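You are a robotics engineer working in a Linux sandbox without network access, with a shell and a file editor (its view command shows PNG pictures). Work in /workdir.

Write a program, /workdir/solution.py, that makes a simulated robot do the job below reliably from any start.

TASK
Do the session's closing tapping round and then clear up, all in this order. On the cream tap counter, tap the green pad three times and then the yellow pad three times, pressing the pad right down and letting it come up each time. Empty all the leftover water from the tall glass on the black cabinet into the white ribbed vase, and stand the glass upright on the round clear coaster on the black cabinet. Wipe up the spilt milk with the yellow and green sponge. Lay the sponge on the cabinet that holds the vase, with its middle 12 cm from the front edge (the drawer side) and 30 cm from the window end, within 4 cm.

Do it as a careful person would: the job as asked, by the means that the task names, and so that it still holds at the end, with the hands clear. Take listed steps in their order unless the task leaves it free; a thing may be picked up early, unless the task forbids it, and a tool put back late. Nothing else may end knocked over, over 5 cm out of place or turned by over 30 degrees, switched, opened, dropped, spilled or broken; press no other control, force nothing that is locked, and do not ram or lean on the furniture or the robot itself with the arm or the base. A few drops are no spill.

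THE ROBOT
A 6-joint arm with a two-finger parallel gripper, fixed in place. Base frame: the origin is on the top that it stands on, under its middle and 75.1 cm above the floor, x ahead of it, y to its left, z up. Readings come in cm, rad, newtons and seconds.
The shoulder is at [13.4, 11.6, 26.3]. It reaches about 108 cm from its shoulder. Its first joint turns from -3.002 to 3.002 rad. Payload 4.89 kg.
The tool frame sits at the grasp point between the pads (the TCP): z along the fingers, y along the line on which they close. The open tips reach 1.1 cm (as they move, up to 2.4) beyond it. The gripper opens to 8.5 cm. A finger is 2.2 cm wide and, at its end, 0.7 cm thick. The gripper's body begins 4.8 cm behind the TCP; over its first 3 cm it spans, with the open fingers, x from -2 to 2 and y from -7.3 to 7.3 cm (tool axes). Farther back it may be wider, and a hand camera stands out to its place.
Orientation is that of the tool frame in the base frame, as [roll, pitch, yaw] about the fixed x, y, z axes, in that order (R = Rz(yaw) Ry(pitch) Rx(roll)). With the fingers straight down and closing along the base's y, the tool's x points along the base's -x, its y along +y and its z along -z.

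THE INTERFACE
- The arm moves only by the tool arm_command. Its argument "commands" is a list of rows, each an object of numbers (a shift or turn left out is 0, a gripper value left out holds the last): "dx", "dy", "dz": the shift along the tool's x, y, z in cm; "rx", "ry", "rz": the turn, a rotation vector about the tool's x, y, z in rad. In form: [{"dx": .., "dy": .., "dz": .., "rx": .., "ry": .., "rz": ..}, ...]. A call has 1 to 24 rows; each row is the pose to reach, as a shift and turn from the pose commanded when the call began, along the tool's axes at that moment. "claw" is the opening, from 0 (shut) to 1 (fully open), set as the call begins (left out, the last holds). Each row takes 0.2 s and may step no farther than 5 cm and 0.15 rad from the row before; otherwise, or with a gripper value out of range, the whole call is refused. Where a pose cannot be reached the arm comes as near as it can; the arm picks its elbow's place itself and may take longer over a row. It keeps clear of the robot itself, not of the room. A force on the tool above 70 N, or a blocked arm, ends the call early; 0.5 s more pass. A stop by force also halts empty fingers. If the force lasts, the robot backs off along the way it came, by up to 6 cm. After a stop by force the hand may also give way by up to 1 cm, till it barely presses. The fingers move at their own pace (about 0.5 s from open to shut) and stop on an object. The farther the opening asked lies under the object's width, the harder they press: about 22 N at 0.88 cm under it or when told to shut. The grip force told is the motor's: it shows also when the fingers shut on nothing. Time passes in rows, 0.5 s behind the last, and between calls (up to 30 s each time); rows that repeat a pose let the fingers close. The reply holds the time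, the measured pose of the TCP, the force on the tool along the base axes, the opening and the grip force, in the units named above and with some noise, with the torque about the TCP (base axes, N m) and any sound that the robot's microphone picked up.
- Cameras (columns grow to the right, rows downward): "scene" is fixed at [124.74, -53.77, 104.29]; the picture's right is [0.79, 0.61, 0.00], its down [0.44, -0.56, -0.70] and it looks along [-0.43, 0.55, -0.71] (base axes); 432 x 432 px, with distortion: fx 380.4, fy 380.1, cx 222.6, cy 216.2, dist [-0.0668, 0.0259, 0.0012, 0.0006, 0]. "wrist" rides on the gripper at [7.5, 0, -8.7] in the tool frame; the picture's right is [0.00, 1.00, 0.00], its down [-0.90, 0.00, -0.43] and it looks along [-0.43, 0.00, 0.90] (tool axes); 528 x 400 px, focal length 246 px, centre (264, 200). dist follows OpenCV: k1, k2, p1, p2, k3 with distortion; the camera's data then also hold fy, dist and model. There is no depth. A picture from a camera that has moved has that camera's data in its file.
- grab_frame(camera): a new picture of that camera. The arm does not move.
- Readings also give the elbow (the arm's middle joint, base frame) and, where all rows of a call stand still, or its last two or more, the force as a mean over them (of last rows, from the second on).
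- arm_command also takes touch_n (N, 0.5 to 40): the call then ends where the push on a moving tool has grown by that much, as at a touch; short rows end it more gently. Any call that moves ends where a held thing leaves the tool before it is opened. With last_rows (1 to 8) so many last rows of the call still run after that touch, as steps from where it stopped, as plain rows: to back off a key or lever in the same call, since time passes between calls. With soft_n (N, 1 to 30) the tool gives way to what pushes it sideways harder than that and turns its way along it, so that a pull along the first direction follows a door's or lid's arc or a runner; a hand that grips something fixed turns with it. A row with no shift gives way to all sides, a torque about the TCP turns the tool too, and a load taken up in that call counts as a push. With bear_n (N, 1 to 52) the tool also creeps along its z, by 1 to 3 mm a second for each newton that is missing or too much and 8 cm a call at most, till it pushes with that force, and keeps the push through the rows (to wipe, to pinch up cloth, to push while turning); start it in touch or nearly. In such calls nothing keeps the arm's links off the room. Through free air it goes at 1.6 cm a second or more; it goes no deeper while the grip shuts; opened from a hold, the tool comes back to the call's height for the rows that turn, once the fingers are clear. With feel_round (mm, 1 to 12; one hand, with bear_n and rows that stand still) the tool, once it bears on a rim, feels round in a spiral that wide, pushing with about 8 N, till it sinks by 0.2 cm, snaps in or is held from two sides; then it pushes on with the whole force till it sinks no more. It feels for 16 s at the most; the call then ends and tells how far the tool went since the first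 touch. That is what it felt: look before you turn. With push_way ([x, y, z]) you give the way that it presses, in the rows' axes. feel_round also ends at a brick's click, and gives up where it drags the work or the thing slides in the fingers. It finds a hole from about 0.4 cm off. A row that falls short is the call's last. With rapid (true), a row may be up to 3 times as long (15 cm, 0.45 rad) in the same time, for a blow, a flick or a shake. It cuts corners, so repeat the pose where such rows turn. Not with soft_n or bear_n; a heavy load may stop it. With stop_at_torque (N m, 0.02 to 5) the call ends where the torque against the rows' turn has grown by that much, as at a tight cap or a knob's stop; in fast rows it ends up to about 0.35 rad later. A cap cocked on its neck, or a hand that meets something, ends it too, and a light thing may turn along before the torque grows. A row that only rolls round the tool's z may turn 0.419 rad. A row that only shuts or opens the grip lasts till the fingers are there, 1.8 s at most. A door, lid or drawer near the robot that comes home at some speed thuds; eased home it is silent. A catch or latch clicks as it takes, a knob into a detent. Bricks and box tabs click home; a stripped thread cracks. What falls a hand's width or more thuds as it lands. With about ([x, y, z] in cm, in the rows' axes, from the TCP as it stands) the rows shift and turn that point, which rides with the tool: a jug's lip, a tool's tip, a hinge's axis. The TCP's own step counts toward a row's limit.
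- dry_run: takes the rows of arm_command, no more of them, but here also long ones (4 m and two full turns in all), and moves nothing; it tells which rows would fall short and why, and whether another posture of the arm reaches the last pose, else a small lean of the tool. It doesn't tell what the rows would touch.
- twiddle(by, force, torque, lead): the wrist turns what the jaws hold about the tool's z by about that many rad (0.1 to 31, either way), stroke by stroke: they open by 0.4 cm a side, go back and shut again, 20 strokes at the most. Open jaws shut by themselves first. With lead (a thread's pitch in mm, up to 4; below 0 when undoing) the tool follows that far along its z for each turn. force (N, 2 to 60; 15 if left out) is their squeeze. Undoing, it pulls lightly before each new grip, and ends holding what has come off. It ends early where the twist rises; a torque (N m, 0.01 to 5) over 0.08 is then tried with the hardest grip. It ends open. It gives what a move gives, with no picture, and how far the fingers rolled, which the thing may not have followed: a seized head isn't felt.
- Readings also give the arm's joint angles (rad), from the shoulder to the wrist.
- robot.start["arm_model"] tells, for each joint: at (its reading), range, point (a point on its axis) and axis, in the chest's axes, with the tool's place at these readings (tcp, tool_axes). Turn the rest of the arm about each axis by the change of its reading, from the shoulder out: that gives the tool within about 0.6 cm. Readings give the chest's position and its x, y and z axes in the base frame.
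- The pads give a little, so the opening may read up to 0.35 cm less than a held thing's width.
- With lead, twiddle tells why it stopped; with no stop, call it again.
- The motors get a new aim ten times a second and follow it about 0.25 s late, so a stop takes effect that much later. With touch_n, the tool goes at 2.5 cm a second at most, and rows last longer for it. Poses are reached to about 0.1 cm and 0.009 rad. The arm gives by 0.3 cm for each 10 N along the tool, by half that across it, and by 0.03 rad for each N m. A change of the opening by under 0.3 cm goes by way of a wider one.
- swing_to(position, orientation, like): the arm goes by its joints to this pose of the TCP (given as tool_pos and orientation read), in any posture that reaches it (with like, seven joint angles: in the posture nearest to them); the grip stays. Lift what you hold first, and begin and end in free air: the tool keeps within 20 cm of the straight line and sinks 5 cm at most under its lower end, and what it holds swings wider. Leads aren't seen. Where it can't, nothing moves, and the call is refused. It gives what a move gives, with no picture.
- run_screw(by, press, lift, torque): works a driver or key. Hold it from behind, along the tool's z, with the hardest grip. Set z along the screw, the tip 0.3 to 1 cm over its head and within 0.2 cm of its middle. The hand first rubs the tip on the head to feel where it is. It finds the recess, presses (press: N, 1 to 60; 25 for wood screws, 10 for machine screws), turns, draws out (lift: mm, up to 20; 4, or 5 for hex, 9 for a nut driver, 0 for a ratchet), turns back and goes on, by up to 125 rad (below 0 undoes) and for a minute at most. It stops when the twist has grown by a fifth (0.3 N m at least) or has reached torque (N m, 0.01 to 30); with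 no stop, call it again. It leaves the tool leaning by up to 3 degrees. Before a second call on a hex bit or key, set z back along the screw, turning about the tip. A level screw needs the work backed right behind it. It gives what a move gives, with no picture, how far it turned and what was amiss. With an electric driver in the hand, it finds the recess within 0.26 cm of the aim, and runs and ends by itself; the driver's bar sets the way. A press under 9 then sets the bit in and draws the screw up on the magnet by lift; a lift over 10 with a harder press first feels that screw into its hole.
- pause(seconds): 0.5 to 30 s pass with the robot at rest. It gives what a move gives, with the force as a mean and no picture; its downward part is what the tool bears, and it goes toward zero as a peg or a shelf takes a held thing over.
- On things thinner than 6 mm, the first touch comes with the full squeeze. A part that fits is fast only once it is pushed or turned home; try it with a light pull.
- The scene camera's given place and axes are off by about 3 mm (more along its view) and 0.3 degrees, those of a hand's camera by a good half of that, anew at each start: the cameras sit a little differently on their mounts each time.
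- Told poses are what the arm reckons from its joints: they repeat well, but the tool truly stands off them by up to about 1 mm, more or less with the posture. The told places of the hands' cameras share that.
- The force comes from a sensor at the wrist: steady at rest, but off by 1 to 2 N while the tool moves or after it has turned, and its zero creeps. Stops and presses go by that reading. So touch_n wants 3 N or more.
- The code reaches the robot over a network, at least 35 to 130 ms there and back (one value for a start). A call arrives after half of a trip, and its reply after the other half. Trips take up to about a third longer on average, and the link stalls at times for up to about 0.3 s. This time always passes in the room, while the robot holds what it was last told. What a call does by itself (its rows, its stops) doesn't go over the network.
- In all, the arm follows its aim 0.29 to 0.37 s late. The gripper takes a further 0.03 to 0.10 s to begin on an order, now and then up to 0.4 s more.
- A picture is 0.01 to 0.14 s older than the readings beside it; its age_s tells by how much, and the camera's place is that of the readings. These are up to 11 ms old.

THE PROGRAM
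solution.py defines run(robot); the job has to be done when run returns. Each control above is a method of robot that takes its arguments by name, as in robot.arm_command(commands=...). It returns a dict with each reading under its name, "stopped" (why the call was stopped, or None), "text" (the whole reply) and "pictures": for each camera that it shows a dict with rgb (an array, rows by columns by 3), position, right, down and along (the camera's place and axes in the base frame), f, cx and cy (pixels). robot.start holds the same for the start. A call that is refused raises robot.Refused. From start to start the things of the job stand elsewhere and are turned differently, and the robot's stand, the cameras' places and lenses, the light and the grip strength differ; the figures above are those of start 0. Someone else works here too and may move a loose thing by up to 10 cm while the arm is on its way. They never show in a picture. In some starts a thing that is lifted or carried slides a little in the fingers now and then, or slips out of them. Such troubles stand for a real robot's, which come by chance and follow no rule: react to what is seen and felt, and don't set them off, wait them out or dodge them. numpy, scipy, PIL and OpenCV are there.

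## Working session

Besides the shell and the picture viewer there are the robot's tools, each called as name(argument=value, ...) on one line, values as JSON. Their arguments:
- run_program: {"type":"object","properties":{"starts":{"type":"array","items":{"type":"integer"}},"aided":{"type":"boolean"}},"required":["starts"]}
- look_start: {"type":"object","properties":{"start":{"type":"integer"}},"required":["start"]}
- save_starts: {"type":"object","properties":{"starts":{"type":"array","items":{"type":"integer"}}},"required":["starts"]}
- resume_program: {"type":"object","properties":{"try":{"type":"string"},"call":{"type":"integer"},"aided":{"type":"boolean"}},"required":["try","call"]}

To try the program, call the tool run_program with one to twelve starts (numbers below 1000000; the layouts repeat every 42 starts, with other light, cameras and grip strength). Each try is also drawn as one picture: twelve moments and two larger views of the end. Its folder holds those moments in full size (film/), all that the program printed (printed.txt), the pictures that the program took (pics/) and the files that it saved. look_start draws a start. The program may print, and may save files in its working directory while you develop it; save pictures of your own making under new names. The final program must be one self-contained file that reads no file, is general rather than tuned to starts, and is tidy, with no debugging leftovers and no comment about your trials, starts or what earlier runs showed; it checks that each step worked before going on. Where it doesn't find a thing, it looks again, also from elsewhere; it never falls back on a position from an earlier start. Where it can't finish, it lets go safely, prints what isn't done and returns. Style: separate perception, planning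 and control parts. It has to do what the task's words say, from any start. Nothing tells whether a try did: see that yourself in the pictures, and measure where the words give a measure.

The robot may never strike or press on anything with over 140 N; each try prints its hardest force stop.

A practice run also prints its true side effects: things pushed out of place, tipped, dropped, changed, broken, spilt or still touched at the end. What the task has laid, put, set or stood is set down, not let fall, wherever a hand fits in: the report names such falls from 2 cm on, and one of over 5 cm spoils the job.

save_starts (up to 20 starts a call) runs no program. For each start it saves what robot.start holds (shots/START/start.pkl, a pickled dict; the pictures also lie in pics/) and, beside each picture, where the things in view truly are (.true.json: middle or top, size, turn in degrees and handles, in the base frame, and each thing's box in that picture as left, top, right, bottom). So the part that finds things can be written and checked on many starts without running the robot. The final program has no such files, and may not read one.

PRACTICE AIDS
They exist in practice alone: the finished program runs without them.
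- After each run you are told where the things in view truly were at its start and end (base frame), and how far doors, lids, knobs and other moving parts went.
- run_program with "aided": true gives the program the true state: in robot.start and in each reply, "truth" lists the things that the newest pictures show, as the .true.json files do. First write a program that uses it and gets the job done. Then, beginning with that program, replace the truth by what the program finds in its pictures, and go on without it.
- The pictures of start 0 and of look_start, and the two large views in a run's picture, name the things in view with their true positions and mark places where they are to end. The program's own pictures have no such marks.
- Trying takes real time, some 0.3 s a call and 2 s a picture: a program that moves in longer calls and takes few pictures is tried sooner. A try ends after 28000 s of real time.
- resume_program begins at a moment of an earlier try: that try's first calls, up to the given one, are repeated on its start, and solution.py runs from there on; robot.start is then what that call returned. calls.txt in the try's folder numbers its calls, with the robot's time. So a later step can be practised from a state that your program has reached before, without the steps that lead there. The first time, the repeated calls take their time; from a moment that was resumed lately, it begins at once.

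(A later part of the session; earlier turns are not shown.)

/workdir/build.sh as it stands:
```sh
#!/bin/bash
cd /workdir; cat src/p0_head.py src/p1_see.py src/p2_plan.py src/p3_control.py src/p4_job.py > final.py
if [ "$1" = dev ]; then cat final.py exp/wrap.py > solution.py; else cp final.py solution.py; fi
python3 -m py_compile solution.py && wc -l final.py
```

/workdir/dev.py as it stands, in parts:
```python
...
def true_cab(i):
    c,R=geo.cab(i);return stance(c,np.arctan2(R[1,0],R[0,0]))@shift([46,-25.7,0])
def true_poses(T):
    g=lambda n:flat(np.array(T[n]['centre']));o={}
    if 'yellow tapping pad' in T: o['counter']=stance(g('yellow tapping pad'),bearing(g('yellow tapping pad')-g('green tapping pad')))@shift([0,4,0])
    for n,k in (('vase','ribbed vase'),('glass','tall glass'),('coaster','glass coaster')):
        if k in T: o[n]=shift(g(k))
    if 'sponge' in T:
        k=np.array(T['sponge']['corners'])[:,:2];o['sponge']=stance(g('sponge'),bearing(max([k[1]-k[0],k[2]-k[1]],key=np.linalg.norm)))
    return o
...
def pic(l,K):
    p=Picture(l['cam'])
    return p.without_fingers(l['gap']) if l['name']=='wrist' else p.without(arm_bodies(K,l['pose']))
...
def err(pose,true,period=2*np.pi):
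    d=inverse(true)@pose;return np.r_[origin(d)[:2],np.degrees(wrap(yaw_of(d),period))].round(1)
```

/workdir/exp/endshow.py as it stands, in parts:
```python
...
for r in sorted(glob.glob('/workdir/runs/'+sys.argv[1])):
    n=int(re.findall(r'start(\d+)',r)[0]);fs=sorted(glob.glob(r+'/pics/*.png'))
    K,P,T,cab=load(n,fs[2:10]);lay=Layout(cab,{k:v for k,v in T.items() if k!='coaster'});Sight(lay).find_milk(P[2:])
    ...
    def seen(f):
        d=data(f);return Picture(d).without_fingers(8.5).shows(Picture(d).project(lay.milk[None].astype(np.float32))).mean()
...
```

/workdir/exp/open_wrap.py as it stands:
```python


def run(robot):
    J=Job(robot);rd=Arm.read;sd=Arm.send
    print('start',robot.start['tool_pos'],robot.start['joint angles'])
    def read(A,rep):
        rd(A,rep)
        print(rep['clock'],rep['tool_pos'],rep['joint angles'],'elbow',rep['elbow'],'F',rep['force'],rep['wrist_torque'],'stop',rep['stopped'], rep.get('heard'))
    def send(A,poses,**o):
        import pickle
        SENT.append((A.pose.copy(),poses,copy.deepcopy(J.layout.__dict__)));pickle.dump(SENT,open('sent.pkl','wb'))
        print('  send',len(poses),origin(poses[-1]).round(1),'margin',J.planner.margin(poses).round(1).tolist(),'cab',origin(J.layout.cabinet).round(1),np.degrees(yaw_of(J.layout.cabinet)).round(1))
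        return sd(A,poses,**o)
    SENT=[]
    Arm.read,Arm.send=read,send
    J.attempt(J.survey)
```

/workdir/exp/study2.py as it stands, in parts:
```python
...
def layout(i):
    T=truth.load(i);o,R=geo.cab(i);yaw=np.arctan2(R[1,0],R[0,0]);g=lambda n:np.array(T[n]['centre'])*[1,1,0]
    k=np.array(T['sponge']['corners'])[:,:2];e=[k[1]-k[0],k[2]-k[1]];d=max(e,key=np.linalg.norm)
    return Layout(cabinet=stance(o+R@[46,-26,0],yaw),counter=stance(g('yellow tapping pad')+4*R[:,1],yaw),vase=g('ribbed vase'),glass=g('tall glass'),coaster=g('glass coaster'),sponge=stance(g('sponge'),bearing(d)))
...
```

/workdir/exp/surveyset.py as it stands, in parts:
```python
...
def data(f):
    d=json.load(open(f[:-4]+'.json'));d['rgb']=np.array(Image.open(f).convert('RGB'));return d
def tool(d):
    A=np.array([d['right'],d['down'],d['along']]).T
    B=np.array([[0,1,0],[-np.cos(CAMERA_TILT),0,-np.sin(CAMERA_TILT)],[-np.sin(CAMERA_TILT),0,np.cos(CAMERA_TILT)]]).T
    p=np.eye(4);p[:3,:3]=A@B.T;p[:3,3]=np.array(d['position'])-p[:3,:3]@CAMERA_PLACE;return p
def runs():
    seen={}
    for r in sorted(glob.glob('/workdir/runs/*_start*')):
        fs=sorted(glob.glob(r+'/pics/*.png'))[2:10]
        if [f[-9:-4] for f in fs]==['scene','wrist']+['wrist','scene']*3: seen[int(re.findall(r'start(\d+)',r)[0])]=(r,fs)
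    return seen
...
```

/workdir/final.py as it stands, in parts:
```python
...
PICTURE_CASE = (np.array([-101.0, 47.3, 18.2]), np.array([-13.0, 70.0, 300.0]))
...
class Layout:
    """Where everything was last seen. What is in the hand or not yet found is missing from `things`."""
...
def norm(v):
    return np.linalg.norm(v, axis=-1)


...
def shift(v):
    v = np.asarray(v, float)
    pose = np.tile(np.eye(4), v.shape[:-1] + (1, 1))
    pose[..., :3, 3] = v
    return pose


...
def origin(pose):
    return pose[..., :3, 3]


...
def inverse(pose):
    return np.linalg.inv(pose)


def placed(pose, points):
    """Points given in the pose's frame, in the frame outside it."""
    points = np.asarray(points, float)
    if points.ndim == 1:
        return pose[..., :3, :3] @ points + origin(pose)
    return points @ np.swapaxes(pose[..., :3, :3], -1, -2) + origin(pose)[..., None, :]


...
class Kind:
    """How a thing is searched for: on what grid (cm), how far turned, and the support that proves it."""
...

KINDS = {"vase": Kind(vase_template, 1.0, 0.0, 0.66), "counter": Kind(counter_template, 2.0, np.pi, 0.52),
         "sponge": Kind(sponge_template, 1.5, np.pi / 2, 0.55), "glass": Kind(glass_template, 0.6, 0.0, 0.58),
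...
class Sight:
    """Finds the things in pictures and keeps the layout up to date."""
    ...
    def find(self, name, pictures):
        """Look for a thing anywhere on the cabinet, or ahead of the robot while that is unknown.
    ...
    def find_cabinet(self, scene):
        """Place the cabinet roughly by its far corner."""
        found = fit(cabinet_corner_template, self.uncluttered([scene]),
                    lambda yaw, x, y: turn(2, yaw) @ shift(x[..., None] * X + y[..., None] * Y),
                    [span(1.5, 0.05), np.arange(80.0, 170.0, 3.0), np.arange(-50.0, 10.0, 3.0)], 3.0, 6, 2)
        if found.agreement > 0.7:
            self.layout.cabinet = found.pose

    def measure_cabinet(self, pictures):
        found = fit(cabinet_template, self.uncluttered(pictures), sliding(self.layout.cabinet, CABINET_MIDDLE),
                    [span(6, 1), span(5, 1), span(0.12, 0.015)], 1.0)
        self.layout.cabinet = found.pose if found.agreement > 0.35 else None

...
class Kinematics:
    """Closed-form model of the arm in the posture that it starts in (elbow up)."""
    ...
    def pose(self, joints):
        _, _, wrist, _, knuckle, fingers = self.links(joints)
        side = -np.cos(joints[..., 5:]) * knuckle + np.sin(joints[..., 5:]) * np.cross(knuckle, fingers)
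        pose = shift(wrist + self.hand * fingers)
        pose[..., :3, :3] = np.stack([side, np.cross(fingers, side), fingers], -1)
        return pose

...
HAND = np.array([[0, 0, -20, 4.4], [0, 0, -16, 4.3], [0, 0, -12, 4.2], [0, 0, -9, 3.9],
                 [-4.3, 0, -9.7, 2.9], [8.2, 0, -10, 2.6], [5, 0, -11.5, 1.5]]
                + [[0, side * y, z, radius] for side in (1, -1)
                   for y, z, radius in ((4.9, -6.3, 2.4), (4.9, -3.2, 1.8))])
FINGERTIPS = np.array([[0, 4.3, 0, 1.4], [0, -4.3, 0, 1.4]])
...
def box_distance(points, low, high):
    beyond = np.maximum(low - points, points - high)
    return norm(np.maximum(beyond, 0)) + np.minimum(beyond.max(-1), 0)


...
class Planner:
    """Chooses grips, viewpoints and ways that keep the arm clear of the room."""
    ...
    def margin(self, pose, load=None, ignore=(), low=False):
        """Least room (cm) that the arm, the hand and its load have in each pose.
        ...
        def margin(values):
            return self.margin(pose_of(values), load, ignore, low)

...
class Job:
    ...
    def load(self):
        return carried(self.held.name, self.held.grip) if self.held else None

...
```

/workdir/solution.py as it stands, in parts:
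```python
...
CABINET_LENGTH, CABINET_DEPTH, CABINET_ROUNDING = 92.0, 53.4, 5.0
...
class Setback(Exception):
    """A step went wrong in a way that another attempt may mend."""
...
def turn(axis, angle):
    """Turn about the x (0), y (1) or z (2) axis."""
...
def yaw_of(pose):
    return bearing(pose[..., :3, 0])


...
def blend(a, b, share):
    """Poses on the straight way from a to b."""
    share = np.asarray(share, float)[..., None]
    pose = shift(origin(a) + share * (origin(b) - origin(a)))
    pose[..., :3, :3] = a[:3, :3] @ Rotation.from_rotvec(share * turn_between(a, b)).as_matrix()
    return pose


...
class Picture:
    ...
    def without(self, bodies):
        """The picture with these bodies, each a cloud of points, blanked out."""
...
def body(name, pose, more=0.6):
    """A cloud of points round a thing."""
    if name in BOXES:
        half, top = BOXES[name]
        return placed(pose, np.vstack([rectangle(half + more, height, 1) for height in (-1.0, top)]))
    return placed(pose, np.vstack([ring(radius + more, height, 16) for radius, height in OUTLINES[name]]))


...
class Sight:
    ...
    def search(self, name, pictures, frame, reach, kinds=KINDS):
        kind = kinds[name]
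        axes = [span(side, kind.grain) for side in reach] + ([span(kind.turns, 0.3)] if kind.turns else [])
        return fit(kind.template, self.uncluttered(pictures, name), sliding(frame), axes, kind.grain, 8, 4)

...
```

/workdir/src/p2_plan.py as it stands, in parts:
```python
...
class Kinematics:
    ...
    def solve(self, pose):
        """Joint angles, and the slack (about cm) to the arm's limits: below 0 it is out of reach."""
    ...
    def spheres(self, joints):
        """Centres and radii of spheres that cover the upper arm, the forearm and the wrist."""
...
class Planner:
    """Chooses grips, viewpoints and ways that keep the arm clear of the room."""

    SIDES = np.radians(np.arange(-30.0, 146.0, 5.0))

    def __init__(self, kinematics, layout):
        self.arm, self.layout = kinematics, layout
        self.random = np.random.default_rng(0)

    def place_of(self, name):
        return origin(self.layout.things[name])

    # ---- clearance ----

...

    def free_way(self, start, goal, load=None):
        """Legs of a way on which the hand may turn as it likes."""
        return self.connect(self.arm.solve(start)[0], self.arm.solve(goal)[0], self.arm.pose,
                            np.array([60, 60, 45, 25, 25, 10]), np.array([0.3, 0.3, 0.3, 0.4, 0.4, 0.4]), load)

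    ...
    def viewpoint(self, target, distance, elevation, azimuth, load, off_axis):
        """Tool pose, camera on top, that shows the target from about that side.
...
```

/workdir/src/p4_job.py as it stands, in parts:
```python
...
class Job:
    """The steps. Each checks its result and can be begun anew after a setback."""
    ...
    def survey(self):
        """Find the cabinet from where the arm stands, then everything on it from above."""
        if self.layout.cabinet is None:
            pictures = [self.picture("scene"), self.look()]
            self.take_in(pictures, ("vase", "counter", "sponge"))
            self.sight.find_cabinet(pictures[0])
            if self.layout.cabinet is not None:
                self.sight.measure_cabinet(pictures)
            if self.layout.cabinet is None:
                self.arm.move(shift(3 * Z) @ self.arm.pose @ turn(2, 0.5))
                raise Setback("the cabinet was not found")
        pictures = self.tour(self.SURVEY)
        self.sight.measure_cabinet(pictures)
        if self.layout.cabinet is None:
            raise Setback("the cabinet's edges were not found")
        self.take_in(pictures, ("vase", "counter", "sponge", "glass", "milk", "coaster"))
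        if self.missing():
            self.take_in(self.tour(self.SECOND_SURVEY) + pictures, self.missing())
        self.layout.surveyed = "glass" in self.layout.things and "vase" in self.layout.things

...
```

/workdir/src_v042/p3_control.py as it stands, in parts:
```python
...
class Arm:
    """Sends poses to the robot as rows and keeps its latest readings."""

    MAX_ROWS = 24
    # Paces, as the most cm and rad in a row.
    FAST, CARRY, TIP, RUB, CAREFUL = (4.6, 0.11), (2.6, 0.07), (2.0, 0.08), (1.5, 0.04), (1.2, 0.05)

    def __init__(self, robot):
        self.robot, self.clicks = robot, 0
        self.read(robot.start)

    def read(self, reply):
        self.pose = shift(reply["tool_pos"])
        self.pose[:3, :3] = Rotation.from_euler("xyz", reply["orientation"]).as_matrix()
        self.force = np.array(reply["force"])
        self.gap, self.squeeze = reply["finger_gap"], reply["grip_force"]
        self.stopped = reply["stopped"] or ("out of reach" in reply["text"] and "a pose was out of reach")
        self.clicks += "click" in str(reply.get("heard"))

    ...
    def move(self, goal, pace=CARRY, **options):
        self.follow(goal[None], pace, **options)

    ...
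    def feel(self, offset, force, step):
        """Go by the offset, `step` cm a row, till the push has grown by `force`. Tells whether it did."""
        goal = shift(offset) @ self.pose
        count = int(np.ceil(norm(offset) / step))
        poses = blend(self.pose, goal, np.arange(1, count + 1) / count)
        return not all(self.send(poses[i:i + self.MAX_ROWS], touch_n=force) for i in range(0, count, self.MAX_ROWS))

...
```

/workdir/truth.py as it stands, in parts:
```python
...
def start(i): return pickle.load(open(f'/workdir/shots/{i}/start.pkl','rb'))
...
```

```bash
cd /workdir; cp final.py solution.py; head -c 900 runs/045_start496244/printed.txt; ./py - <<'E'
from dev import *
import pickle
S=pickle.load(open('runs/045_start496244/sent.pkl','rb'));K=Kinematics(truth.start(14));cab=true_cab(14)
np.set_printoptions(suppress=True,linewidth=200)
print('est vs true cab',err(S[0][2]['cabinet'],cab))
for p0,poses,lay in S[:4]:
    print('--')
    for p in np.concatenate([p0[None],poses[:5]]):
        h=np.vstack([HAND,FINGERTIPS]);loc=placed(inverse(cab),placed(p,h[:,:3]));d=box_distance(loc,*PICTURE_CASE)-h[:,3]
        k=d.argmin();print(origin(p).round(1),'x axis',p[:3,0].round(2),'nearest',h[k],'at',loc[k].round(1),'d %.1f'%d[k])
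print('start margins, all layouts (true cabinet)')
for i in range(42):
    s=truth.start(i);K=Kinematics(s);pose=shift(s['tool_pos']);pose[:3,:3]=Rotation.from_euler('xyz',s['orientation']).as_matrix()
    P=Planner(K,Layout(true_cab(i),true_poses(truth.load(i))));print(i,'%.1f'%P.margin(pose),placed(inverse(true_cab(i)),origin(pose)).round(0),end=' | ')
E
./py - <<'E'
from PIL import Image
import numpy as np
a=Image.open('runs/045_start496244/pics/000_scene.png').convert('RGB').resize((864,864));b=Image.open('runs/045_start496244/pics/000_wrist.png').convert('RGB').resize((1056,800))
o=Image.new('RGB',(1920,864));o.paste(a,(0,0));o.paste(b,(864,0));o.save('tmp/a.png')
E
```

```text
start [26.58, 28.27, 59.36] [0.548, -0.312, 0.0, 1.44, 1.126, 1.571, 0.55]
  send 6 [31.6 26.7 59.3] margin [-1.6, -1.3, -0.9, -0.3, 0.1, 0.3] cab [128.6 -12.2   0. ] 0.4
7.3 [27.01, 28.12, 59.4] [0.536, -0.302, 0.0, 1.429, 1.114, 1.567, 0.562] elbow [-5.2, -5.9, 66.9] F [0.0, -0.7, 0.1] [0.09, 0.02, -0.02] stop stopped in row 5: the force on the tool passed its limit at 82 N (the readings are from after the stop); the commanded pose is now the measured one None
  send 10 [51.2 15.9 47.1] margin [-1.5, -1.3, -0.5, 0.6, 1.4, 1.4, 1.5, 1.5, 1.6, 1.6] cab [128.6 -12.2   0. ] 0.4
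10.3 [27.38, 28.01, 59.38] [0.518, -0.298, 0.0, 1.424, 1.107, 1.557, 0.492] elbow [-5.21, -5.6, 66.92] F [-1.8, -0.2, -1.2] [0.04, -0.06, 0.1] stop stopped in row 3: the force on the tool passed its limit at 78 N (the readings are from after the stop); the commanded pose is now the measured one None
  send 5 [37.4 2est vs true cab [-0.3  0.5  0.4]
--
[26.6 28.3 59.4] x axis [-1.  0. -0.] nearest [ 0.   4.9 -6.3  2.4] at [-102.3   45.9   65.7] d -0.5
[27.  28.2 59.4] x axis [-1.    0.03  0.01] nearest [ 0.   4.9 -6.3  2.4] at [-101.7   45.8   65.6] d -0.7
[27.8 28.  59.3] x axis [-1.    0.09  0.03] nearest [ 0.   4.9 -6.3  2.4] at [-100.4   45.5   65.6] d -0.6
[29.1 27.6 59.3] x axis [-0.98  0.18  0.07] nearest [ 0.   4.9 -6.3  2.4] at [-98.5  45.1  65.6] d -0.2
[30.3 27.2 59.3] x axis [-0.96  0.27  0.1 ] nearest [ 0.   4.9 -6.3  2.4] at [-96.6  44.6  65.5] d 0.3
[31.2 26.9 59.3] x axis [-0.94  0.33  0.12] nearest [ 0.   4.9 -6.3  2.4] at [-95.4  44.2  65.4] d 0.7
--
[27.  28.1 59.4] x axis [-1.    0.03  0.01] nearest [ 0.   4.9 -6.3  2.4] at [-101.7   45.8   65.7] d -0.7
[28.1 28.  59. ] x axis [-1.    0.05  0.04] nearest [ 0.   4.9 -6.3  2.4] at [-100.3   45.7   65.2] d -0.8
[30.4 27.7 58.2] x axis [-0.99  0.09  0.08] nearest [ 0.   4.9 -6.3  2.4] at [-97.6  45.5  64.3] d -0.6
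[33.7 27.  56.9] x axis [-0.98  0.15  0.15] nearest [ 0.   4.9 -6.3  2.4] at [-93.5  44.8  62.8] d 0.1
[37.  25.9 55.5] x axis [-0.95  0.21  0.22] nearest [ 0.   4.9 -6.3  2.4] at [-89.5  43.7  61.1] d 1.2
[40.2 24.5 54. ] x axis [-0.92  0.26  0.29] nearest [ 0.   4.9 -6.3  2.4] at [-85.6  42.2  59.4] d 2.7
--
[27.4 28.  59.4] x axis [-1.   -0.03  0.02] nearest [ 0.   4.9 -6.3  2.4] at [-101.5   45.6   65.7] d -0.6
[28.5 27.7 59.2] x axis [-1.   -0.    0.03] nearest [ 0.   4.9 -6.3  2.4] at [-100.2   45.3   65.5] d -0.4
[30.8 27.  58.8] x axis [-1.    0.05  0.05] nearest [ 0.   4.9 -6.3  2.4] at [-97.6  44.7  65. ] d 0.2
[34.2 25.8 58.1] x axis [-0.99  0.12  0.07] nearest [ 0.   4.9 -6.3  2.4] at [-93.7  43.5  64.2] d 1.4
[36.3 24.8 57.6] x axis [-0.98  0.16  0.08] nearest [ 0.   4.9 -6.3  2.4] at [-91.3  42.6  63.6] d 2.3
[37.4 24.2 57.3] x axis [-0.98  0.19  0.09] nearest [ 0.   4.9 -6.3  2.4] at [-90.1  42.   63.3] d 2.9
--
[27.8 27.9 59.4] x axis [-1.   -0.08  0.01] nearest [ 0.   4.9 -6.3  2.4] at [-101.4   45.5   65.6] d -0.6
[28.3 27.7 58.7] x axis [-1.   -0.08  0.04] nearest [ 0.   4.9 -6.3  2.4] at [-100.7   45.4   64.9] d -0.5
[29.4 27.2 57.4] x axis [-0.99 -0.07  0.1 ] nearest [ 0.   4.9 -6.3  2.4] at [-99.3  45.1  63.5] d -0.2
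[30.8 26.4 55.6] x axis [-0.98 -0.05  0.2 ] nearest [ 0.   4.9 -6.3  2.4] at [-97.2  44.6  61.3] d 0.3
[31.7 25.7 54.5] x axis [-0.96 -0.04  0.26] nearest [ 0.   4.9 -6.3  2.4] at [-96.   44.1  60. ] d 0.8
[32.1 25.4 53.9] x axis [-0.96 -0.03  0.29] nearest [ 0.   4.9 -6.3  2.4] at [-95.3  43.8  59.3] d 1.1
start margins, all layouts (true cabinet)
0 1.4 [-77.  -1.  56.] | 1 1.6 [-92.  -4.  62.] | 2 1.7 [-96.  34.  61.] | 3 1.7 [-96.  -9.  58.] | 4 1.7 [-99.  37.  56.] | 5 1.5 [-82.  24.  54.] | 6 1.7 [-88.  33.  60.] | 7 1.2 [-89.  38.  57.] | 8 1.5 [-85.  24.  62.] | 9 1.5 [-88.  -2.  63.] | 10 1.5 [-82.  22.  58.] | 11 1.5 [-82.   6.  59.] | 12 1.5 [-81.   2.  63.] | 13 1.3 [-100.   38.   60.] | 14 1.6 [-87.   0.  59.] | 15 1.5 [-86.  -8.  55.] | 16 -0.1 [-104.   42.   58.] | 17 1.7 [-97.  25.  61.] | 18 1.6 [-98. -11.  63.] | 19 1.4 [-90. -10.  57.] | 20 1.5 [-82.  19.  55.] | 21 1.5 [-88. -11.  56.] | 22 1.7 [-97.  -4.  60.] | 23 1.6 [-92.   0.  64.] | 24 -0.4 [-96.  40.  59.] | 25 1.4 [-81.  -1.  60.] | 26 1.4 [-76.  32.  53.] | 27 0.1 [-101.   39.   55.] | 28 1.6 [-91.   7.  64.] | 29 1.6 [-88.  -1.  65.] | 30 1.4 [-75.  -1.  56.] | 31 1.7 [-90.  36.  61.] | 32 1.5 [-86.   3.  62.] | 33 0.8 [-94.  39.  55.] | 34 1.5 [-89.  -2.  58.] | 35 1.5 [-78.  28.  59.] | 36 1.7 [-85.  32.  61.] | 37 1.1 [-75.   4.  57.] | 38 1.6 [-92.  26.  65.] | 39 1.6 [-84.  32.  55.] | 40 1.4 [-81.  29.  53.] | 41 1.5 [-81.   2.  64.] | 
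```

View /workdir/tmp/a.png

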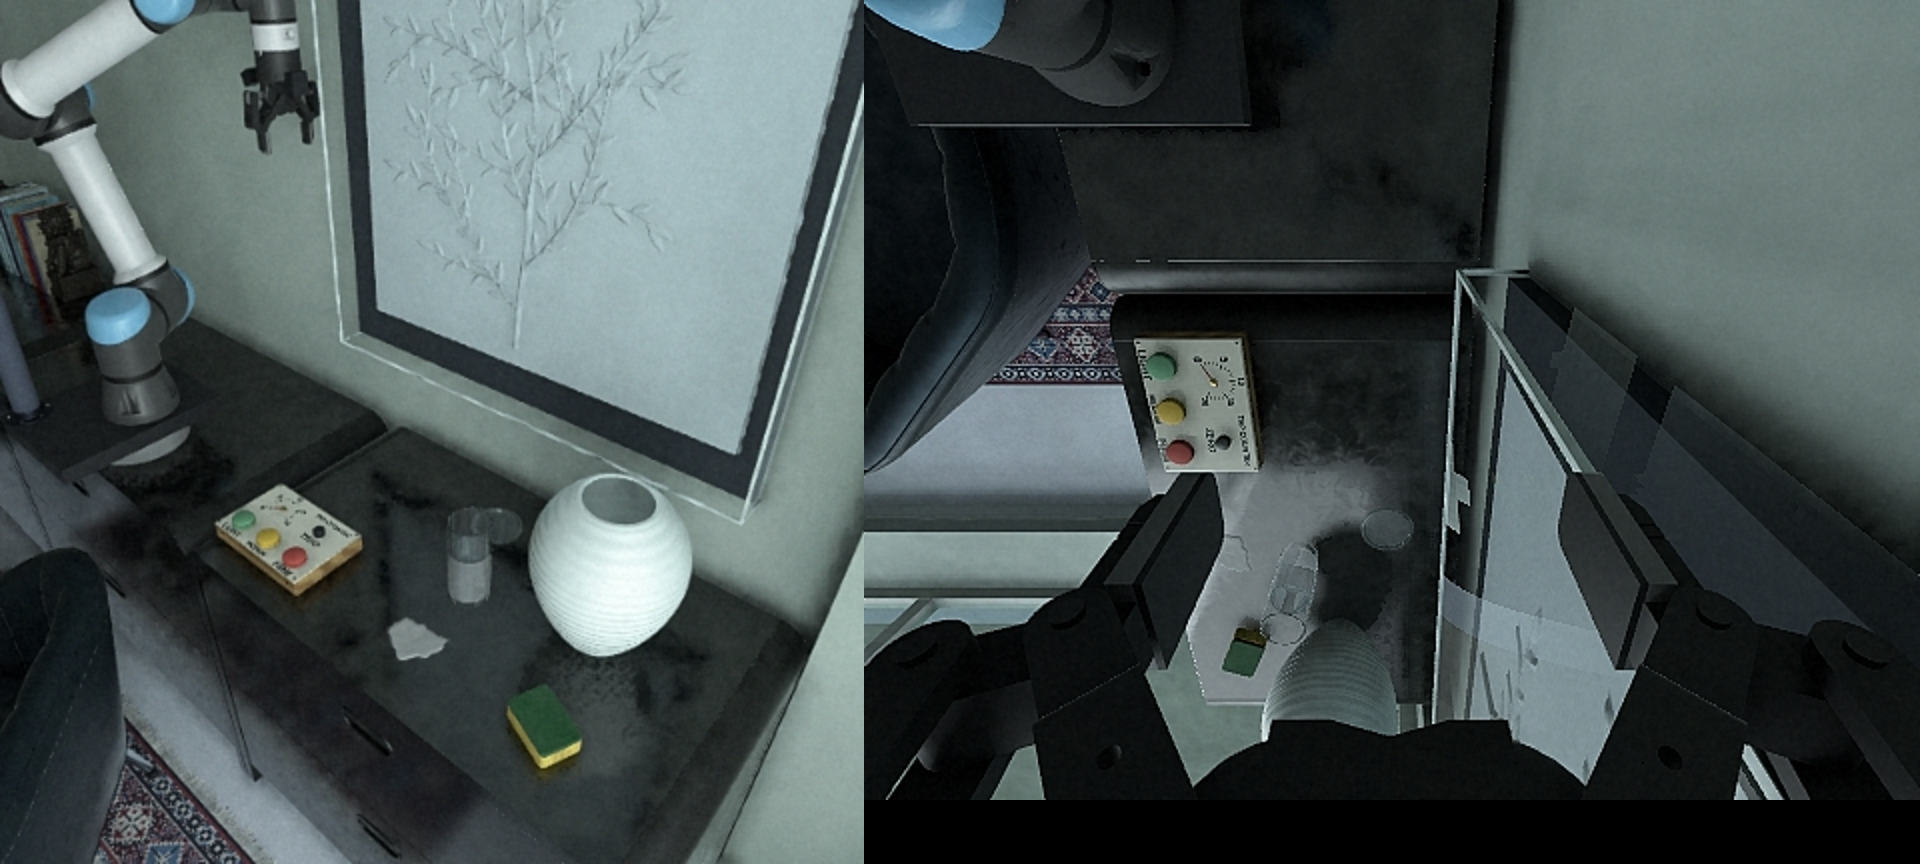

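```bash
cd /workdir; cat > exp/t_start.py <<'E'
from exp.surveyset import *
import sys
np.set_printoptions(suppress=True,linewidth=200)
out=[];seen=set();part=int(sys.argv[1])
for r in sorted(glob.glob('/workdir/runs/*_start*')):
    n=int(re.findall(r'start(\d+)',r)[0])
    if n in seen or not os.path.exists(r+'/pics/000_wrist.png') or int(os.path.basename(r)[:3]) in list(range(20,30))+[31,33,34,35,36,37]: continue
    seen.add(n)
    if len(seen)%2!=part: continue
    dw,ds=data(r+'/pics/000_wrist.png'),data(r+'/pics/000_scene.png');p=tool(dw);K=Kinematics(truth.start(n%42));cab=true_cab(n%42)
    if p[2,3]<45: continue
    P=[pic(dict(cam=ds,name='scene',gap=8.5,pose=p),K),pic(dict(cam=dw,name='wrist',gap=8.5,pose=p),K)]
    lay=Layout();S=Sight(lay)
    for k in ('vase','counter','sponge'): S.find(k,P)
    S.find_cabinet(P[0])
    if lay.cabinet is not None: S.measure_cabinet(P)
    out.append((n,p,lay.__dict__))
pickle.dump(out,open(f'tmp/start{part}.pkl','wb'))
E
time (./py exp/t_start.py 0 & ./py exp/t_start.py 1; wait)
cat > exp/t_start2.py <<'E'
from dev import *
import pickle
np.set_printoptions(suppress=True,linewidth=200)
D=pickle.load(open('tmp/start0.pkl','rb'))+pickle.load(open('tmp/start1.pkl','rb'));R=[]
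for n,p,l in D:
    cab=true_cab(n%42);K=Kinematics(truth.start(n%42))
    if l['cabinet'] is None: print('no cabinet',n);continue
    e=placed(inverse(cab)@l['cabinet'],[-98,47,0])-[-98,47,0]
    h=np.vstack([HAND,FINGERTIPS]);d=(box_distance(placed(inverse(cab)@p,h[:,:3]),*PICTURE_CASE)-h[:,3]).min()
    R.append((n,*placed(inverse(cab),origin(p)),d,*e[:2],norm(origin(p)[:2]),'vase' in l['things']))
R=np.array(R);print(len(R),'min',R.min(0).round(1),'max',R.max(0).round(1),'vase found',R[:,-1].mean());print(R[np.argsort(R[:,4])[:14]].round(1));print('y err',np.sort(R[:,6]).round(1)[[0,1,2,3,-4,-3,-2,-1]])
E
./py exp/t_start2.py
```

```text
109 min [   0.  -102.3  -14.4   53.3   -0.5  -24.    -0.7   38.6    0. ] max [875585.     -65.5     40.9     65.4     54.4      1.2      1.1     56.1      1. ] vase found 0.9908256880733946
[[496244.    -102.2     40.9     59.4     -0.5     -0.7      0.      38.8      1. ]
 [    52.    -101.5     40.      58.       0.      -0.8      0.6     38.7      1. ]
 [752980.    -101.3     39.8     57.1      0.2     -0.6     -0.1     38.7      1. ]
 [    71.     -95.9     39.7     56.1      0.3     -0.7      0.3     38.9      1. ]
 [741629.     -81.2     38.6     57.2      1.5     -0.1     -0.1     47.5      1. ]
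 [  1614.    -100.1     38.5     60.       1.5     -0.7      0.5     38.7      1. ]
 [ 42426.     -91.1     38.2     65.2      1.8     -0.6      0.3     38.7      1. ]
 [    13.     -99.6     38.2     60.5      1.8     -0.9      0.8     38.8      1. ]
 [     7.     -89.      38.1     57.4      1.9     -0.8      0.6     47.3      1. ]
 [158311.     -93.5     38.1     61.7      1.9      0.1      0.2     43.6      1. ]
 [750857.     -88.7     37.7     55.       2.3     -1.3     -0.5     47.4      1. ]
 [514179.     -99.      37.5     61.4      2.5      0.3      0.3     38.8      1. ]
 [142866.     -93.8     37.      58.2      3.      -0.8     -0.2     38.7      1. ]
 [     4.     -98.8     37.      56.       3.      -0.6      1.      38.7      1. ]]
y err [-0.7 -0.6 -0.6 -0.5  1.   1.   1.   1.1]
real	3m25.189s
user	6m16.472s
sys	0m0.850s
```

```bash
cd /workdir; cat >> exp/t_start2.py <<'E'
o=np.argsort(-np.abs(R[:,5]))[:6];print(R[o].round(1));print('no vase',R[R[:,-1]==0,0])
for n,p,l in D:
    T=true_poses(truth.load(n%42))
    bad={k:norm(origin(v)-origin(T[k])).round(1) for k,v in l['things'].items() if norm(origin(v)-origin(T[k]))>2.0}
    if bad or len(l['things'])<3: print(n,list(l['things']),bad)
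E
./py exp/t_start2.py | tail -n +18; ls -d runs/*start{1,0}
```

```text
 [564259.     -77.4     27.8     59.5     12.2     -1.7     -0.2     47.5      1. ]
 [  1715.     -76.7     13.6     60.8     26.4     -1.5      0.9     47.4      1. ]
 [538518.     -80.3     16.1     61.5     23.9     -1.5      0.2     38.7      1. ]
 [647370.     -89.8     31.3     59.       8.7     -1.3      0.6     38.9      1. ]
 [     5.     -82.2     24.      54.4     16.      -1.3      0.5     48.1      1. ]]
no vase [1.]
19 ['vase', 'counter', 'sponge'] {'sponge': np.float64(54.1)}
13 ['vase', 'counter'] {}
52 ['vase', 'counter'] {}
1715 ['vase', 'counter'] {'vase': np.float64(2.4)}
193535 ['vase', 'counter'] {}
179773 ['vase', 'counter'] {}
1 ['counter', 'sponge'] {'counter': np.float64(61.5)}
3 ['vase', 'counter'] {}
731981 ['vase', 'counter'] {}
462136 ['vase', 'counter'] {}
546313 ['vase', 'counter'] {}
runs/002_start1
runs/006_start0
runs/007_start0
runs/008_start0
runs/009_start0
runs/010_start0
runs/011_start0
runs/012_start1
runs/032_start1
```

```bash
cd /workdir; ./py exp/t_start2.py | sed -n 16,18p; ls runs/002_start1 runs/002_start1/pics | head -20; ./py - <<'E'
from exp.surveyset import *
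for r in ('002_start1','012_start1','032_start1'):
    d=data(f'runs/{r}/pics/000_wrist.png');print(r,origin(tool(d)).round(1),data(f'runs/{r}/pics/000_scene.png')['position'])
D=pickle.load(open('tmp/start0.pkl','rb'))+pickle.load(open('tmp/start1.pkl','rb'))
ims=[]
for n,p,l in D:
    if n in(1,19):
        r=sorted(glob.glob(f'runs/*_start{n}'))[0];print(r,origin(p).round(1),{k:origin(v).round(0) for k,v in l['things'].items()},origin(l['cabinet']).round(0),origin(true_cab(n)).round(0))
        o=np.zeros((432,960,3),np.uint8);o[:,:432]=data(r+'/pics/000_scene.png')['rgb'];o[:400,432:]=data(r+'/pics/000_wrist.png')['rgb'];ims.append(o)
Image.fromarray(np.vstack(ims)).save('tmp/a.png')
E
```

```text
y err [-0.7 -0.6 -0.6 -0.5  1.   1.   1.   1.1]
[[     1.     -91.5     -3.8     61.6     43.8    -24.       0.2     38.8      0. ]
 [564259.     -77.4     27.8     59.5     12.2     -1.7     -0.2     47.5      1. ]
runs/002_start1:
pics

runs/002_start1/pics:
000_scene.json
000_scene.png
000_wrist.json
000_wrist.png
002_start1 [ 32.4 -21.5  61.6] [95.26, -68.98, 105.22]
012_start1 [ 32.4 -21.5  61.6] [95.26, -68.98, 105.22]
032_start1 [ 32.4 -21.5  61.6] [95.26, -68.98, 105.22]
runs/005_start19 [  4.4 -43.4  57.5] {'vase': array([ 83., -64.,   0.]), 'counter': array([ 29., -36.,   0.]), 'sponge': array([ 59., -28.,   0.])} [  76. -101.    0.] [  75. -100.    0.]
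runs/002_start1 [ 32.4 -21.5  61.6] {'counter': array([97., 39.,  0.]), 'sponge': array([110.,  -9.,   0.])} [100. -18.   0.] [124. -18.   0.]
```

View /workdir/tmp/a.png

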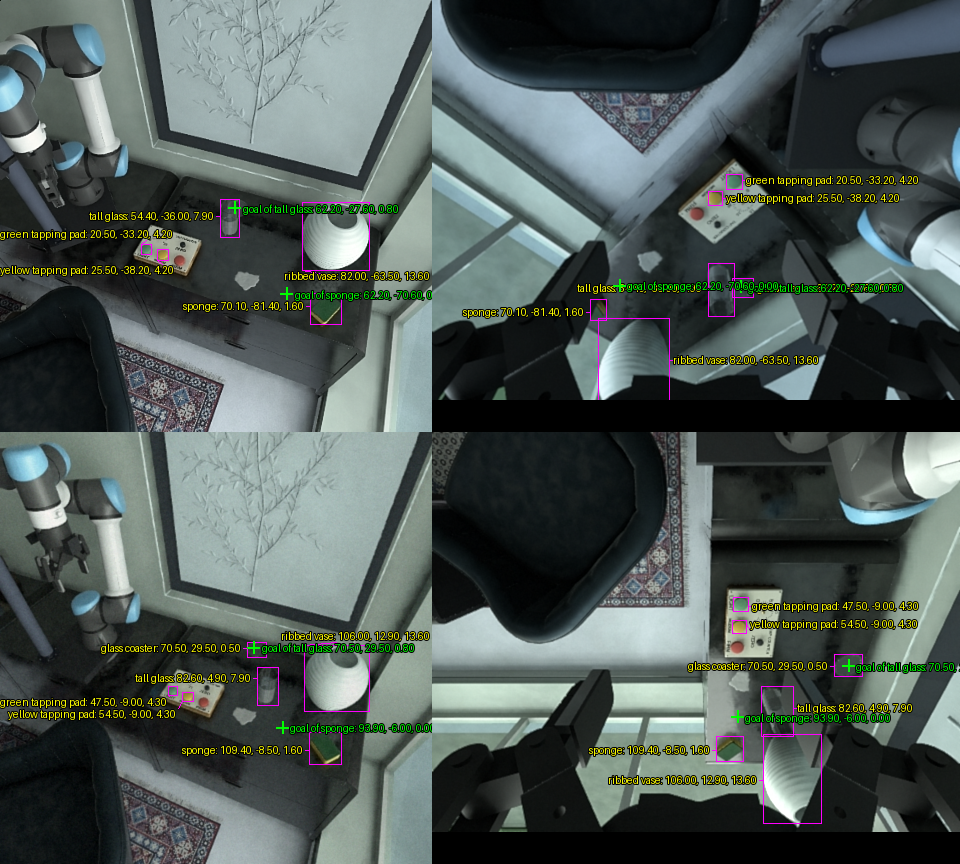

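```bash
cd /workdir; python3 - <<'E'
def sub(f,a,b):
    s=open(f).read();assert s.count(a)==1,(f,a,s.count(a));open(f,'w').write(s.replace(a,b))
f='src/p2_plan.py'
sub(f,'''    def free_way(self, start, goal, load=None):''','''    def off_wall(self, pose):
        """The shift straight away from the wall that leaves the hand room to turn beside the picture case."""
        depth = placed(inverse(self.layout.cabinet), origin(pose))[1]
        return min(PICTURE_CASE[0][1] - self.TURNING_ROOM - depth, 0.0) * self.layout.cabinet[:3, 1]

    def free_way(self, start, goal, load=None):''')
sub(f,'''    SIDES = np.radians(np.arange(-30.0, 146.0, 5.0))
''','''    SIDES = np.radians(np.arange(-30.0, 146.0, 5.0))
    TURNING_ROOM = 18.0
''')
f='src/p4_job.py'
sub(f,'''                self.arm.move(shift(3 * Z) @ self.arm.pose @ turn(2, 0.5))
                raise Setback("the cabinet was not found")
''','''                self.arm.move(shift(3 * Z) @ self.arm.pose @ turn(2, 0.5), (0.5, 0.02), touch_n=6.0)
                raise Setback("the cabinet was not found")
        away = self.planner.off_wall(self.arm.pose)
        if norm(away) > 0.5 and self.arm.feel(away, 8.0, 0.5):
            raise Setback("the hand met something on its way from the wall")
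''')
sub(f,'(0.5, 0.02), touch_n=6.0','Arm.GROPE, touch_n=6.0')
sub('src/p3_control.py','''    FAST, CARRY, TIP, RUB, CAREFUL = (4.6, 0.11), (2.6, 0.07), (2.0, 0.08), (1.5, 0.04), (1.2, 0.05)
''','''    FAST, CARRY, TIP, RUB, CAREFUL, GROPE = (4.6, 0.11), (2.6, 0.07), (2.0, 0.08), (1.5, 0.04), (1.2, 0.05), (0.5, 0.02)
''')
E
./build.sh; awk 'length>120' solution.py
cat > exp/t_start3.py <<'E'
from dev import *
import pickle,sys
np.set_printoptions(suppress=True,linewidth=200)
D=pickle.load(open('tmp/start0.pkl','rb'))+pickle.load(open('tmp/start1.pkl','rb'));R=[]
h=np.vstack([HAND,FINGERTIPS])
def wall(K,cab,poses):
    G=K.spheres(K.solve(poses)[0])+[(placed(poses,h[:,:3]),h[:,3])];o=[]
    for c,r in G:
        l=placed(inverse(cab),c);o.append((np.minimum(box_distance(l,*PICTURE_CASE),CABINET_DEPTH-l[...,1])-r).min())
    return o
for n,p,l in D:
    if n in(1,19): continue
    cab=true_cab(n%42);K=Kinematics(truth.start(n%42));lay=Layout(**l);P=Planner(K,lay)
    a=P.off_wall(p);q=shift(a)@p;m=P.margin(blend(p,q,np.linspace(0,1,12)))
    spot,d,e,az=Job.SURVEY[0];g=P.viewpoint(placed(lay.cabinet,spot),d,e,az+yaw_of(lay.cabinet),None,(0,0.25))
    W=np.min([wall(K,cab,np.concatenate(P.free_way(q,g))) for _ in range(2)],0)
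    R.append((n,norm(a),m[0],m[-1],np.diff(np.minimum(m,1.0)).min(),*W))
R=np.array(R);print('n shift m0 m1 drop | upper fore housing hand');print(R.min(0).round(1),R.max(0).round(1));print(R[np.argsort(R[:,-1])[:6]].round(1));print(R[np.argsort(R[:,3])[:4]].round(1))
E
cat > exp/t_start4.py <<'E'
from exp.surveyset import *
np.set_printoptions(suppress=True,linewidth=200);R=[]
for n,(r,fs) in list(runs().items())[::-1][:60]:
    K,P,T,cab=load(n,fs);P=P[:2][::-1];lay=Layout();S=Sight(lay)
    f=S.search('vase',P,shift(70*X),(60,100));g=S.search('vase',[x.without([body('vase',T['vase'],1.5)]) for x in P],shift(70*X),(60,100))
    S.find_cabinet(P[0])
    if lay.cabinet is not None: S.measure_cabinet(P)
    R.append((n,norm(origin(f.pose)-origin(T['vase'])),f.support/max(1,f.shown)**.25,g.support/max(1,g.shown)**.25,*(err(lay.cabinet,cab) if lay.cabinet is not None else [99,99,99])))
R=np.array(R);print('vase err',R[:,1].max().round(1),'true',np.sort(R[:,2])[:6].round(2),'false',np.sort(R[:,3])[-4:].round(2));print('cabinet without vase: x err',np.sort(np.abs(R[:,4]))[-25:])
E
time (./py exp/t_start3.py > tmp/s3.txt 2>&1 & ./py exp/t_start4.py; wait); cat tmp/s3.txt
```

```text
1610 final.py
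vase err 1.6 true [0.77 0.78 0.78 0.79 0.79 0.8 ] false [0.41 0.41 0.46 0.47]
cabinet without vase: x err [ 1.3  1.4  1.6  1.6  1.7 15.2 16.6 16.7 20.1 24.6 26.2 26.4 27.4 27.7 27.8 27.9 28.1 29.9 30.  32.1 51.4 99.  99.  99.  99. ]
n shift m0 m1 drop | upper fore housing hand
[ 0.   0.  -1.4  1.   0.   1.7 11.9 10.2  7.4] [875585.      11.6      1.7      2.       0.      16.6     33.9     40.9     34.3]
[[846051.       3.       1.5      1.5      0.       6.2     23.3     12.2      7.4]
 [     6.       4.3      1.7      1.7      0.       6.      23.1     12.2      7.5]
 [772339.       6.2      1.5      1.5      0.       6.      23.1     12.5      7.8]
 [564259.       0.       1.5      1.5      0.       6.1     23.2     12.8      8.1]
 [     4.       6.6      1.7      1.9      0.      10.6     26.8     12.       9.2]
 [    52.      10.1     -0.       2.       0.      10.7     27.      12.3      9.5]]
[[    37.       0.       1.       1.       0.       1.7     18.8     26.5     21.1]
 [614726.       0.       1.4      1.4      0.       8.1     23.9     21.6     18.5]
 [    57.       0.       1.4      1.4      0.       8.2     24.4     21.6     18.5]
 [    30.       0.       1.4      1.4      0.      16.6     33.9     37.2     31. ]]
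real	3m53.773s
user	5m28.409s
sys	0m1.920s
```

```bash
cd /workdir; python3 - <<'E'
def sub(f,a,b):
    s=open(f).read();assert s.count(a)==1,(f,a,s.count(a));open(f,'w').write(s.replace(a,b))
sub('src/p1_see.py','Kind(vase_template, 1.0, 0.0, 0.66)','Kind(vase_template, 1.0, 0.0, 0.6)')
sub('src/p1_see.py','''        """Place the cabinet roughly by its far corner."""
''','''        """Place the cabinet roughly by its far corner. The vase must be known, or it would pass for the window."""
        if "vase" not in self.layout.things:
            return
''')
s=open('exp/open_wrap.py').read()
s=s.replace("print(rep['clock'],rep['tool_pos'],rep['joint angles'],'elbow',rep['elbow'],'F',rep['force'],rep['wrist_torque'],'stop',rep['stopped'], rep.get('heard'))","print(rep['clock'],rep['tool_pos'],'F',rep['force'],'stop',rep['stopped'])")
s=s.replace("        print('  send'","        0 and print('  send'")
open('exp/open_wrap.py','w').write(s)
E
./build.sh; awk 'length>120' solution.py; cat final.py exp/open_wrap.py > solution.py
```

```text
1612 final.py
```

run_program(starts=[496244,52,752980,71], aided=true)

```text
start 496244: the program ran to its end; ended at 22 s after 13 calls; force stops 0; side effects: sponge was laid on the spill, not wiped over it; picture: runs/046_start496244/film.png
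truly, at the start (base frame, cm): green tapping pad middle [44.4, -4.0, 4.3], slid to -0.0 (shut 0.0, open 0.6); yellow tapping pad middle [51.4, -4.0, 4.3], slid to -0.0 (shut 0.0, open 0.6); tall glass middle [82.7, 11.6, 7.9], turned -144.0 degrees; ribbed vase middle [102.9, 17.9, 13.6], turned 0.0 degrees; glass coaster middle [76.3, 27.4, 0.5], turned 57.0 degrees; sponge middle [106.5, -1.1, 1.6]; right cabinet top top [82.9, 13.0, 0.0], turned 0.0 degrees
truly, at the end (base frame, cm): green tapping pad middle [44.4, -4.0, 4.3], slid to -0.0 (shut 0.0, open 0.6); yellow tapping pad middle [51.4, -4.0, 4.3], slid to -0.0 (shut 0.0, open 0.6); tall glass middle [82.7, 11.6, 7.9], turned -144.0 degrees; ribbed vase middle [102.9, 17.9, 13.6], turned 0.0 degrees; glass coaster middle [76.3, 27.4, 0.5], turned 57.0 degrees; sponge middle [106.5, -1.1, 1.6]
truly, parts that move: green tapping pad slides from 0 (shut) to 6 (open) mm: -0 at the start, -0 to -0 on the way, -0 at the end; yellow tapping pad slides from 0 (shut) to 6 (open) mm: -0 at the start, -0 to -0 on the way, -0 at the end; red tapping pad slides from 0 (shut) to 6 (open) mm: -0 at the start, -0 to -0 on the way, -0 at the end; zero button slides from 0 (shut) to 6 (open) mm: -0 at the start, -0 to -0 on the way, -0 at the end; counter pointer turns from 0 (shut) to 243 (open) degrees: 0 at the start, 0 to 0 on the way, 0 at the end
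start [26.58, 28.27, 59.36] [0.548, -0.312, 0.0, 1.44, 1.126, 1.571, 0.55]
9.5 [26.59, 16.48, 59.3] F [-0.2, 0.4, -0.1] stop None
15.1 [74.34, -0.49, 27.61] F [-0.1, 2.2, 1.1] stop None
17.6 [83.94, -3.6, 30.21] F [-1.7, 2.5, 0.7] stop None
20.2 [88.66, -11.83, 29.9] F [-1.0, 2.8, -0.5] stop None
22.0 [92.86, -11.45, 36.22] F [-1.5, 2.4, -0.9] stop None

start 52: the program ran to its end; ended at 20 s after 13 calls; force stops 0; side effects: sponge was laid on the spill, not wiped over it; picture: runs/046_start52/film.png
truly, at the start (base frame, cm): green tapping pad middle [52.6, -4.0, 4.3], slid to -0.0 (shut 0.0, open 0.6); yellow tapping pad middle [59.6, -4.0, 4.3], slid to -0.0 (shut 0.0, open 0.6); tall glass middle [71.9, 30.6, 7.9], turned 89.0 degrees; ribbed vase middle [111.1, 17.9, 13.6], turned 0.0 degrees; glass coaster middle [54.5, 19.4, 0.5], turned -14.0 degrees; sponge middle [108.8, -0.1, 1.6]; right cabinet top top [82.9, 13.0, 0.0], turned 0.0 degrees
truly, at the end (base frame, cm): green tapping pad middle [52.6, -4.0, 4.3], slid to -0.0 (shut 0.0, open 0.6); yellow tapping pad middle [59.6, -4.0, 4.3], slid to -0.0 (shut 0.0, open 0.6); tall glass middle [71.9, 30.6, 7.9], turned 89.0 degrees; ribbed vase middle [111.1, 17.9, 13.6], turned 0.0 degrees; glass coaster middle [54.5, 19.4, 0.5], turned -14.0 degrees; sponge middle [108.8, -0.1, 1.6]; right cabinet top top [82.9, 13.0, 0.0], turned 0.0 degrees; red tapping pad middle [66.6, -4.0, 4.3], slid to -0.0 (shut 0.0, open 0.6); zero button middle [64.9, 2.8, 4.2], slid to -0.0 (shut 0.0, open 0.6)
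truly, parts that move: green tapping pad slides from 0 (shut) to 6 (open) mm: -0 at the start, -0 to -0 on the way, -0 at the end; yellow tapping pad slides from 0 (shut) to 6 (open) mm: -0 at the start, -0 to -0 on the way, -0 at the end; red tapping pad slides from 0 (shut) to 6 (open) mm: -0 at the start, -0 to -0 on the way, -0 at the end; zero button slides from 0 (shut) to 6 (open) mm: -0 at the start, -0 to -0 on the way, -0 at the end; counter pointer turns from 0 (shut) to 243 (open) degrees: 0 at the start, 0 to 0 on the way, 0 at the end
start [27.53, 27.37, 57.95] [0.508, -0.33, 0.0, 1.489, 1.157, 1.567, 0.511]
8.8 [27.46, 17.21, 57.93] F [0.0, 0.8, 0.0] stop None
13.9 [74.6, -0.04, 27.61] F [0.0, -0.9, 0.3] stop None
16.2 [84.12, -3.26, 30.21] F [-1.1, -1.6, -1.1] stop None
18.6 [88.95, -11.38, 30.01] F [-1.5, -3.0, -2.1] stop None
20.3 [93.07, -11.16, 36.19] F [-1.8, -3.9, -3.5] stop None

start 752980: the program ran to its end; ended at 21 s after 13 calls; force stops 0; side effects: sponge was laid on the spill, not wiped over it; picture: runs/046_start752980/film.png
truly, at the start (base frame, cm): green tapping pad middle [43.6, -4.0, 4.3], slid to -0.0 (shut 0.0, open 0.6); yellow tapping pad middle [50.6, -4.0, 4.3], slid to -0.0 (shut 0.0, open 0.6); tall glass middle [69.5, 8.8, 7.9], turned -110.0 degrees; ribbed vase middle [102.1, 17.9, 13.6], turned 0.0 degrees; glass coaster middle [50.1, 21.0, 0.5], turned 83.0 degrees; sponge middle [103.1, -1.4, 1.6]; right cabinet top top [82.9, 13.0, 0.0], turned 0.0 degrees
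truly, at the end (base frame, cm): tall glass middle [69.5, 8.8, 7.9], turned -110.0 degrees; ribbed vase middle [102.1, 17.9, 13.6], turned 0.0 degrees; glass coaster middle [50.1, 21.0, 0.5], turned 83.0 degrees; sponge middle [103.1, -1.4, 1.6]; right cabinet top top [82.9, 13.0, 0.0], turned 0.0 degrees
truly, parts that move: green tapping pad slides from 0 (shut) to 6 (open) mm: -0 at the start, -0 to -0 on the way, -0 at the end; yellow tapping pad slides from 0 (shut) to 6 (open) mm: -0 at the start, -0 to -0 on the way, -0 at the end; red tapping pad slides from 0 (shut) to 6 (open) mm: -0 at the start, -0 to -0 on the way, -0 at the end; zero button slides from 0 (shut) to 6 (open) mm: -0 at the start, -0 to -0 on the way, -0 at the end; counter pointer turns from 0 (shut) to 243 (open) degrees: 0 at the start, 0 to 0 on the way, 0 at the end
start [27.68, 27.2, 57.0] [0.501, -0.34, 0.0, 1.524, 1.183, 1.569, 0.501]
8.9 [27.7, 16.35, 56.99] F [0.3, 0.3, -0.1] stop None
14.2 [74.44, -0.75, 27.62] F [1.6, -0.7, 3.2] stop None
16.5 [84.04, -3.98, 30.18] F [0.7, -1.1, 3.3] stop None
19.0 [88.7, -12.12, 29.95] F [0.5, -0.8, 2.9] stop None
20.7 [92.93, -11.85, 36.28] F [0.6, -1.6, 3.0] stop None

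start 71: the program ran to its end; ended at 26 s after 13 calls; force stops 0; side effects: sponge was laid on the spill, not wiped over it; picture: runs/046_start71/film.png
truly, at the start (base frame, cm): green tapping pad middle [48.2, -4.0, 4.3], slid to -0.0 (shut 0.0, open 0.6); yellow tapping pad middle [55.2, -4.0, 4.3], slid to -0.0 (shut 0.0, open 0.6); tall glass middle [68.8, 31.4, 7.9], turned -166.0 degrees; ribbed vase middle [108.3, 16.6, 13.6], turned -90.0 degrees; glass coaster middle [52.2, 28.5, 0.5], turned 92.0 degrees; sponge middle [106.5, 0.0, 1.6]; right cabinet top top [77.9, 13.0, 0.0], turned 0.0 degrees
truly, at the end (base frame, cm): green tapping pad middle [48.2, -4.0, 4.3], slid to -0.0 (shut 0.0, open 0.6); yellow tapping pad middle [55.2, -4.0, 4.3], slid to -0.0 (shut 0.0, open 0.6); tall glass middle [68.8, 31.4, 7.9], turned -166.0 degrees; ribbed vase middle [108.3, 16.6, 13.6], turned -90.0 degrees; glass coaster middle [52.2, 28.5, 0.5], turned 92.0 degrees; sponge middle [106.5, 0.0, 1.6]; right cabinet top top [77.9, 13.0, 0.0], turned 0.0 degrees; red tapping pad middle [62.2, -4.0, 4.3], slid to -0.0 (shut 0.0, open 0.6)
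truly, parts that move: green tapping pad slides from 0 (shut) to 6 (open) mm: -0 at the start, -0 to -0 on the way, -0 at the end; yellow tapping pad slides from 0 (shut) to 6 (open) mm: -0 at the start, -0 to -0 on the way, -0 at the end; zero button slides from 0 (shut) to 6 (open) mm: -0 at the start, -0 to -0 on the way, -0 at the end; red tapping pad slides from 0 (shut) to 6 (open) mm: -0 at the start, -0 to -0 on the way, -0 at the end; counter pointer turns from 0 (shut) to 243 (open) degrees: 0 at the start, 0 to 0 on the way, 0 at the end
start [27.96, 26.95, 56.09] [0.492, -0.347, 0.0, 1.552, 1.203, 1.573, 0.489]
8.8 [27.98, 16.74, 56.09] F [-0.9, 0.5, 0.3] stop None
13.0 [32.26, 14.5, 45.5] F [0.4, 0.0, 1.0] stop None
16.7 [35.85, 11.1, 34.27] F [3.8, 0.1, 1.2] stop None
23.0 [82.88, -2.28, 30.19] F [3.5, 0.2, 0.7] stop None
26.1 [90.49, -13.49, 36.05] F [3.4, -0.4, 1.4] stop None
```

```bash
cd /workdir; ./build.sh; cmp final.py solution.py; ./py exp/endshow.py '044*'
```

```text
1612 final.py
```

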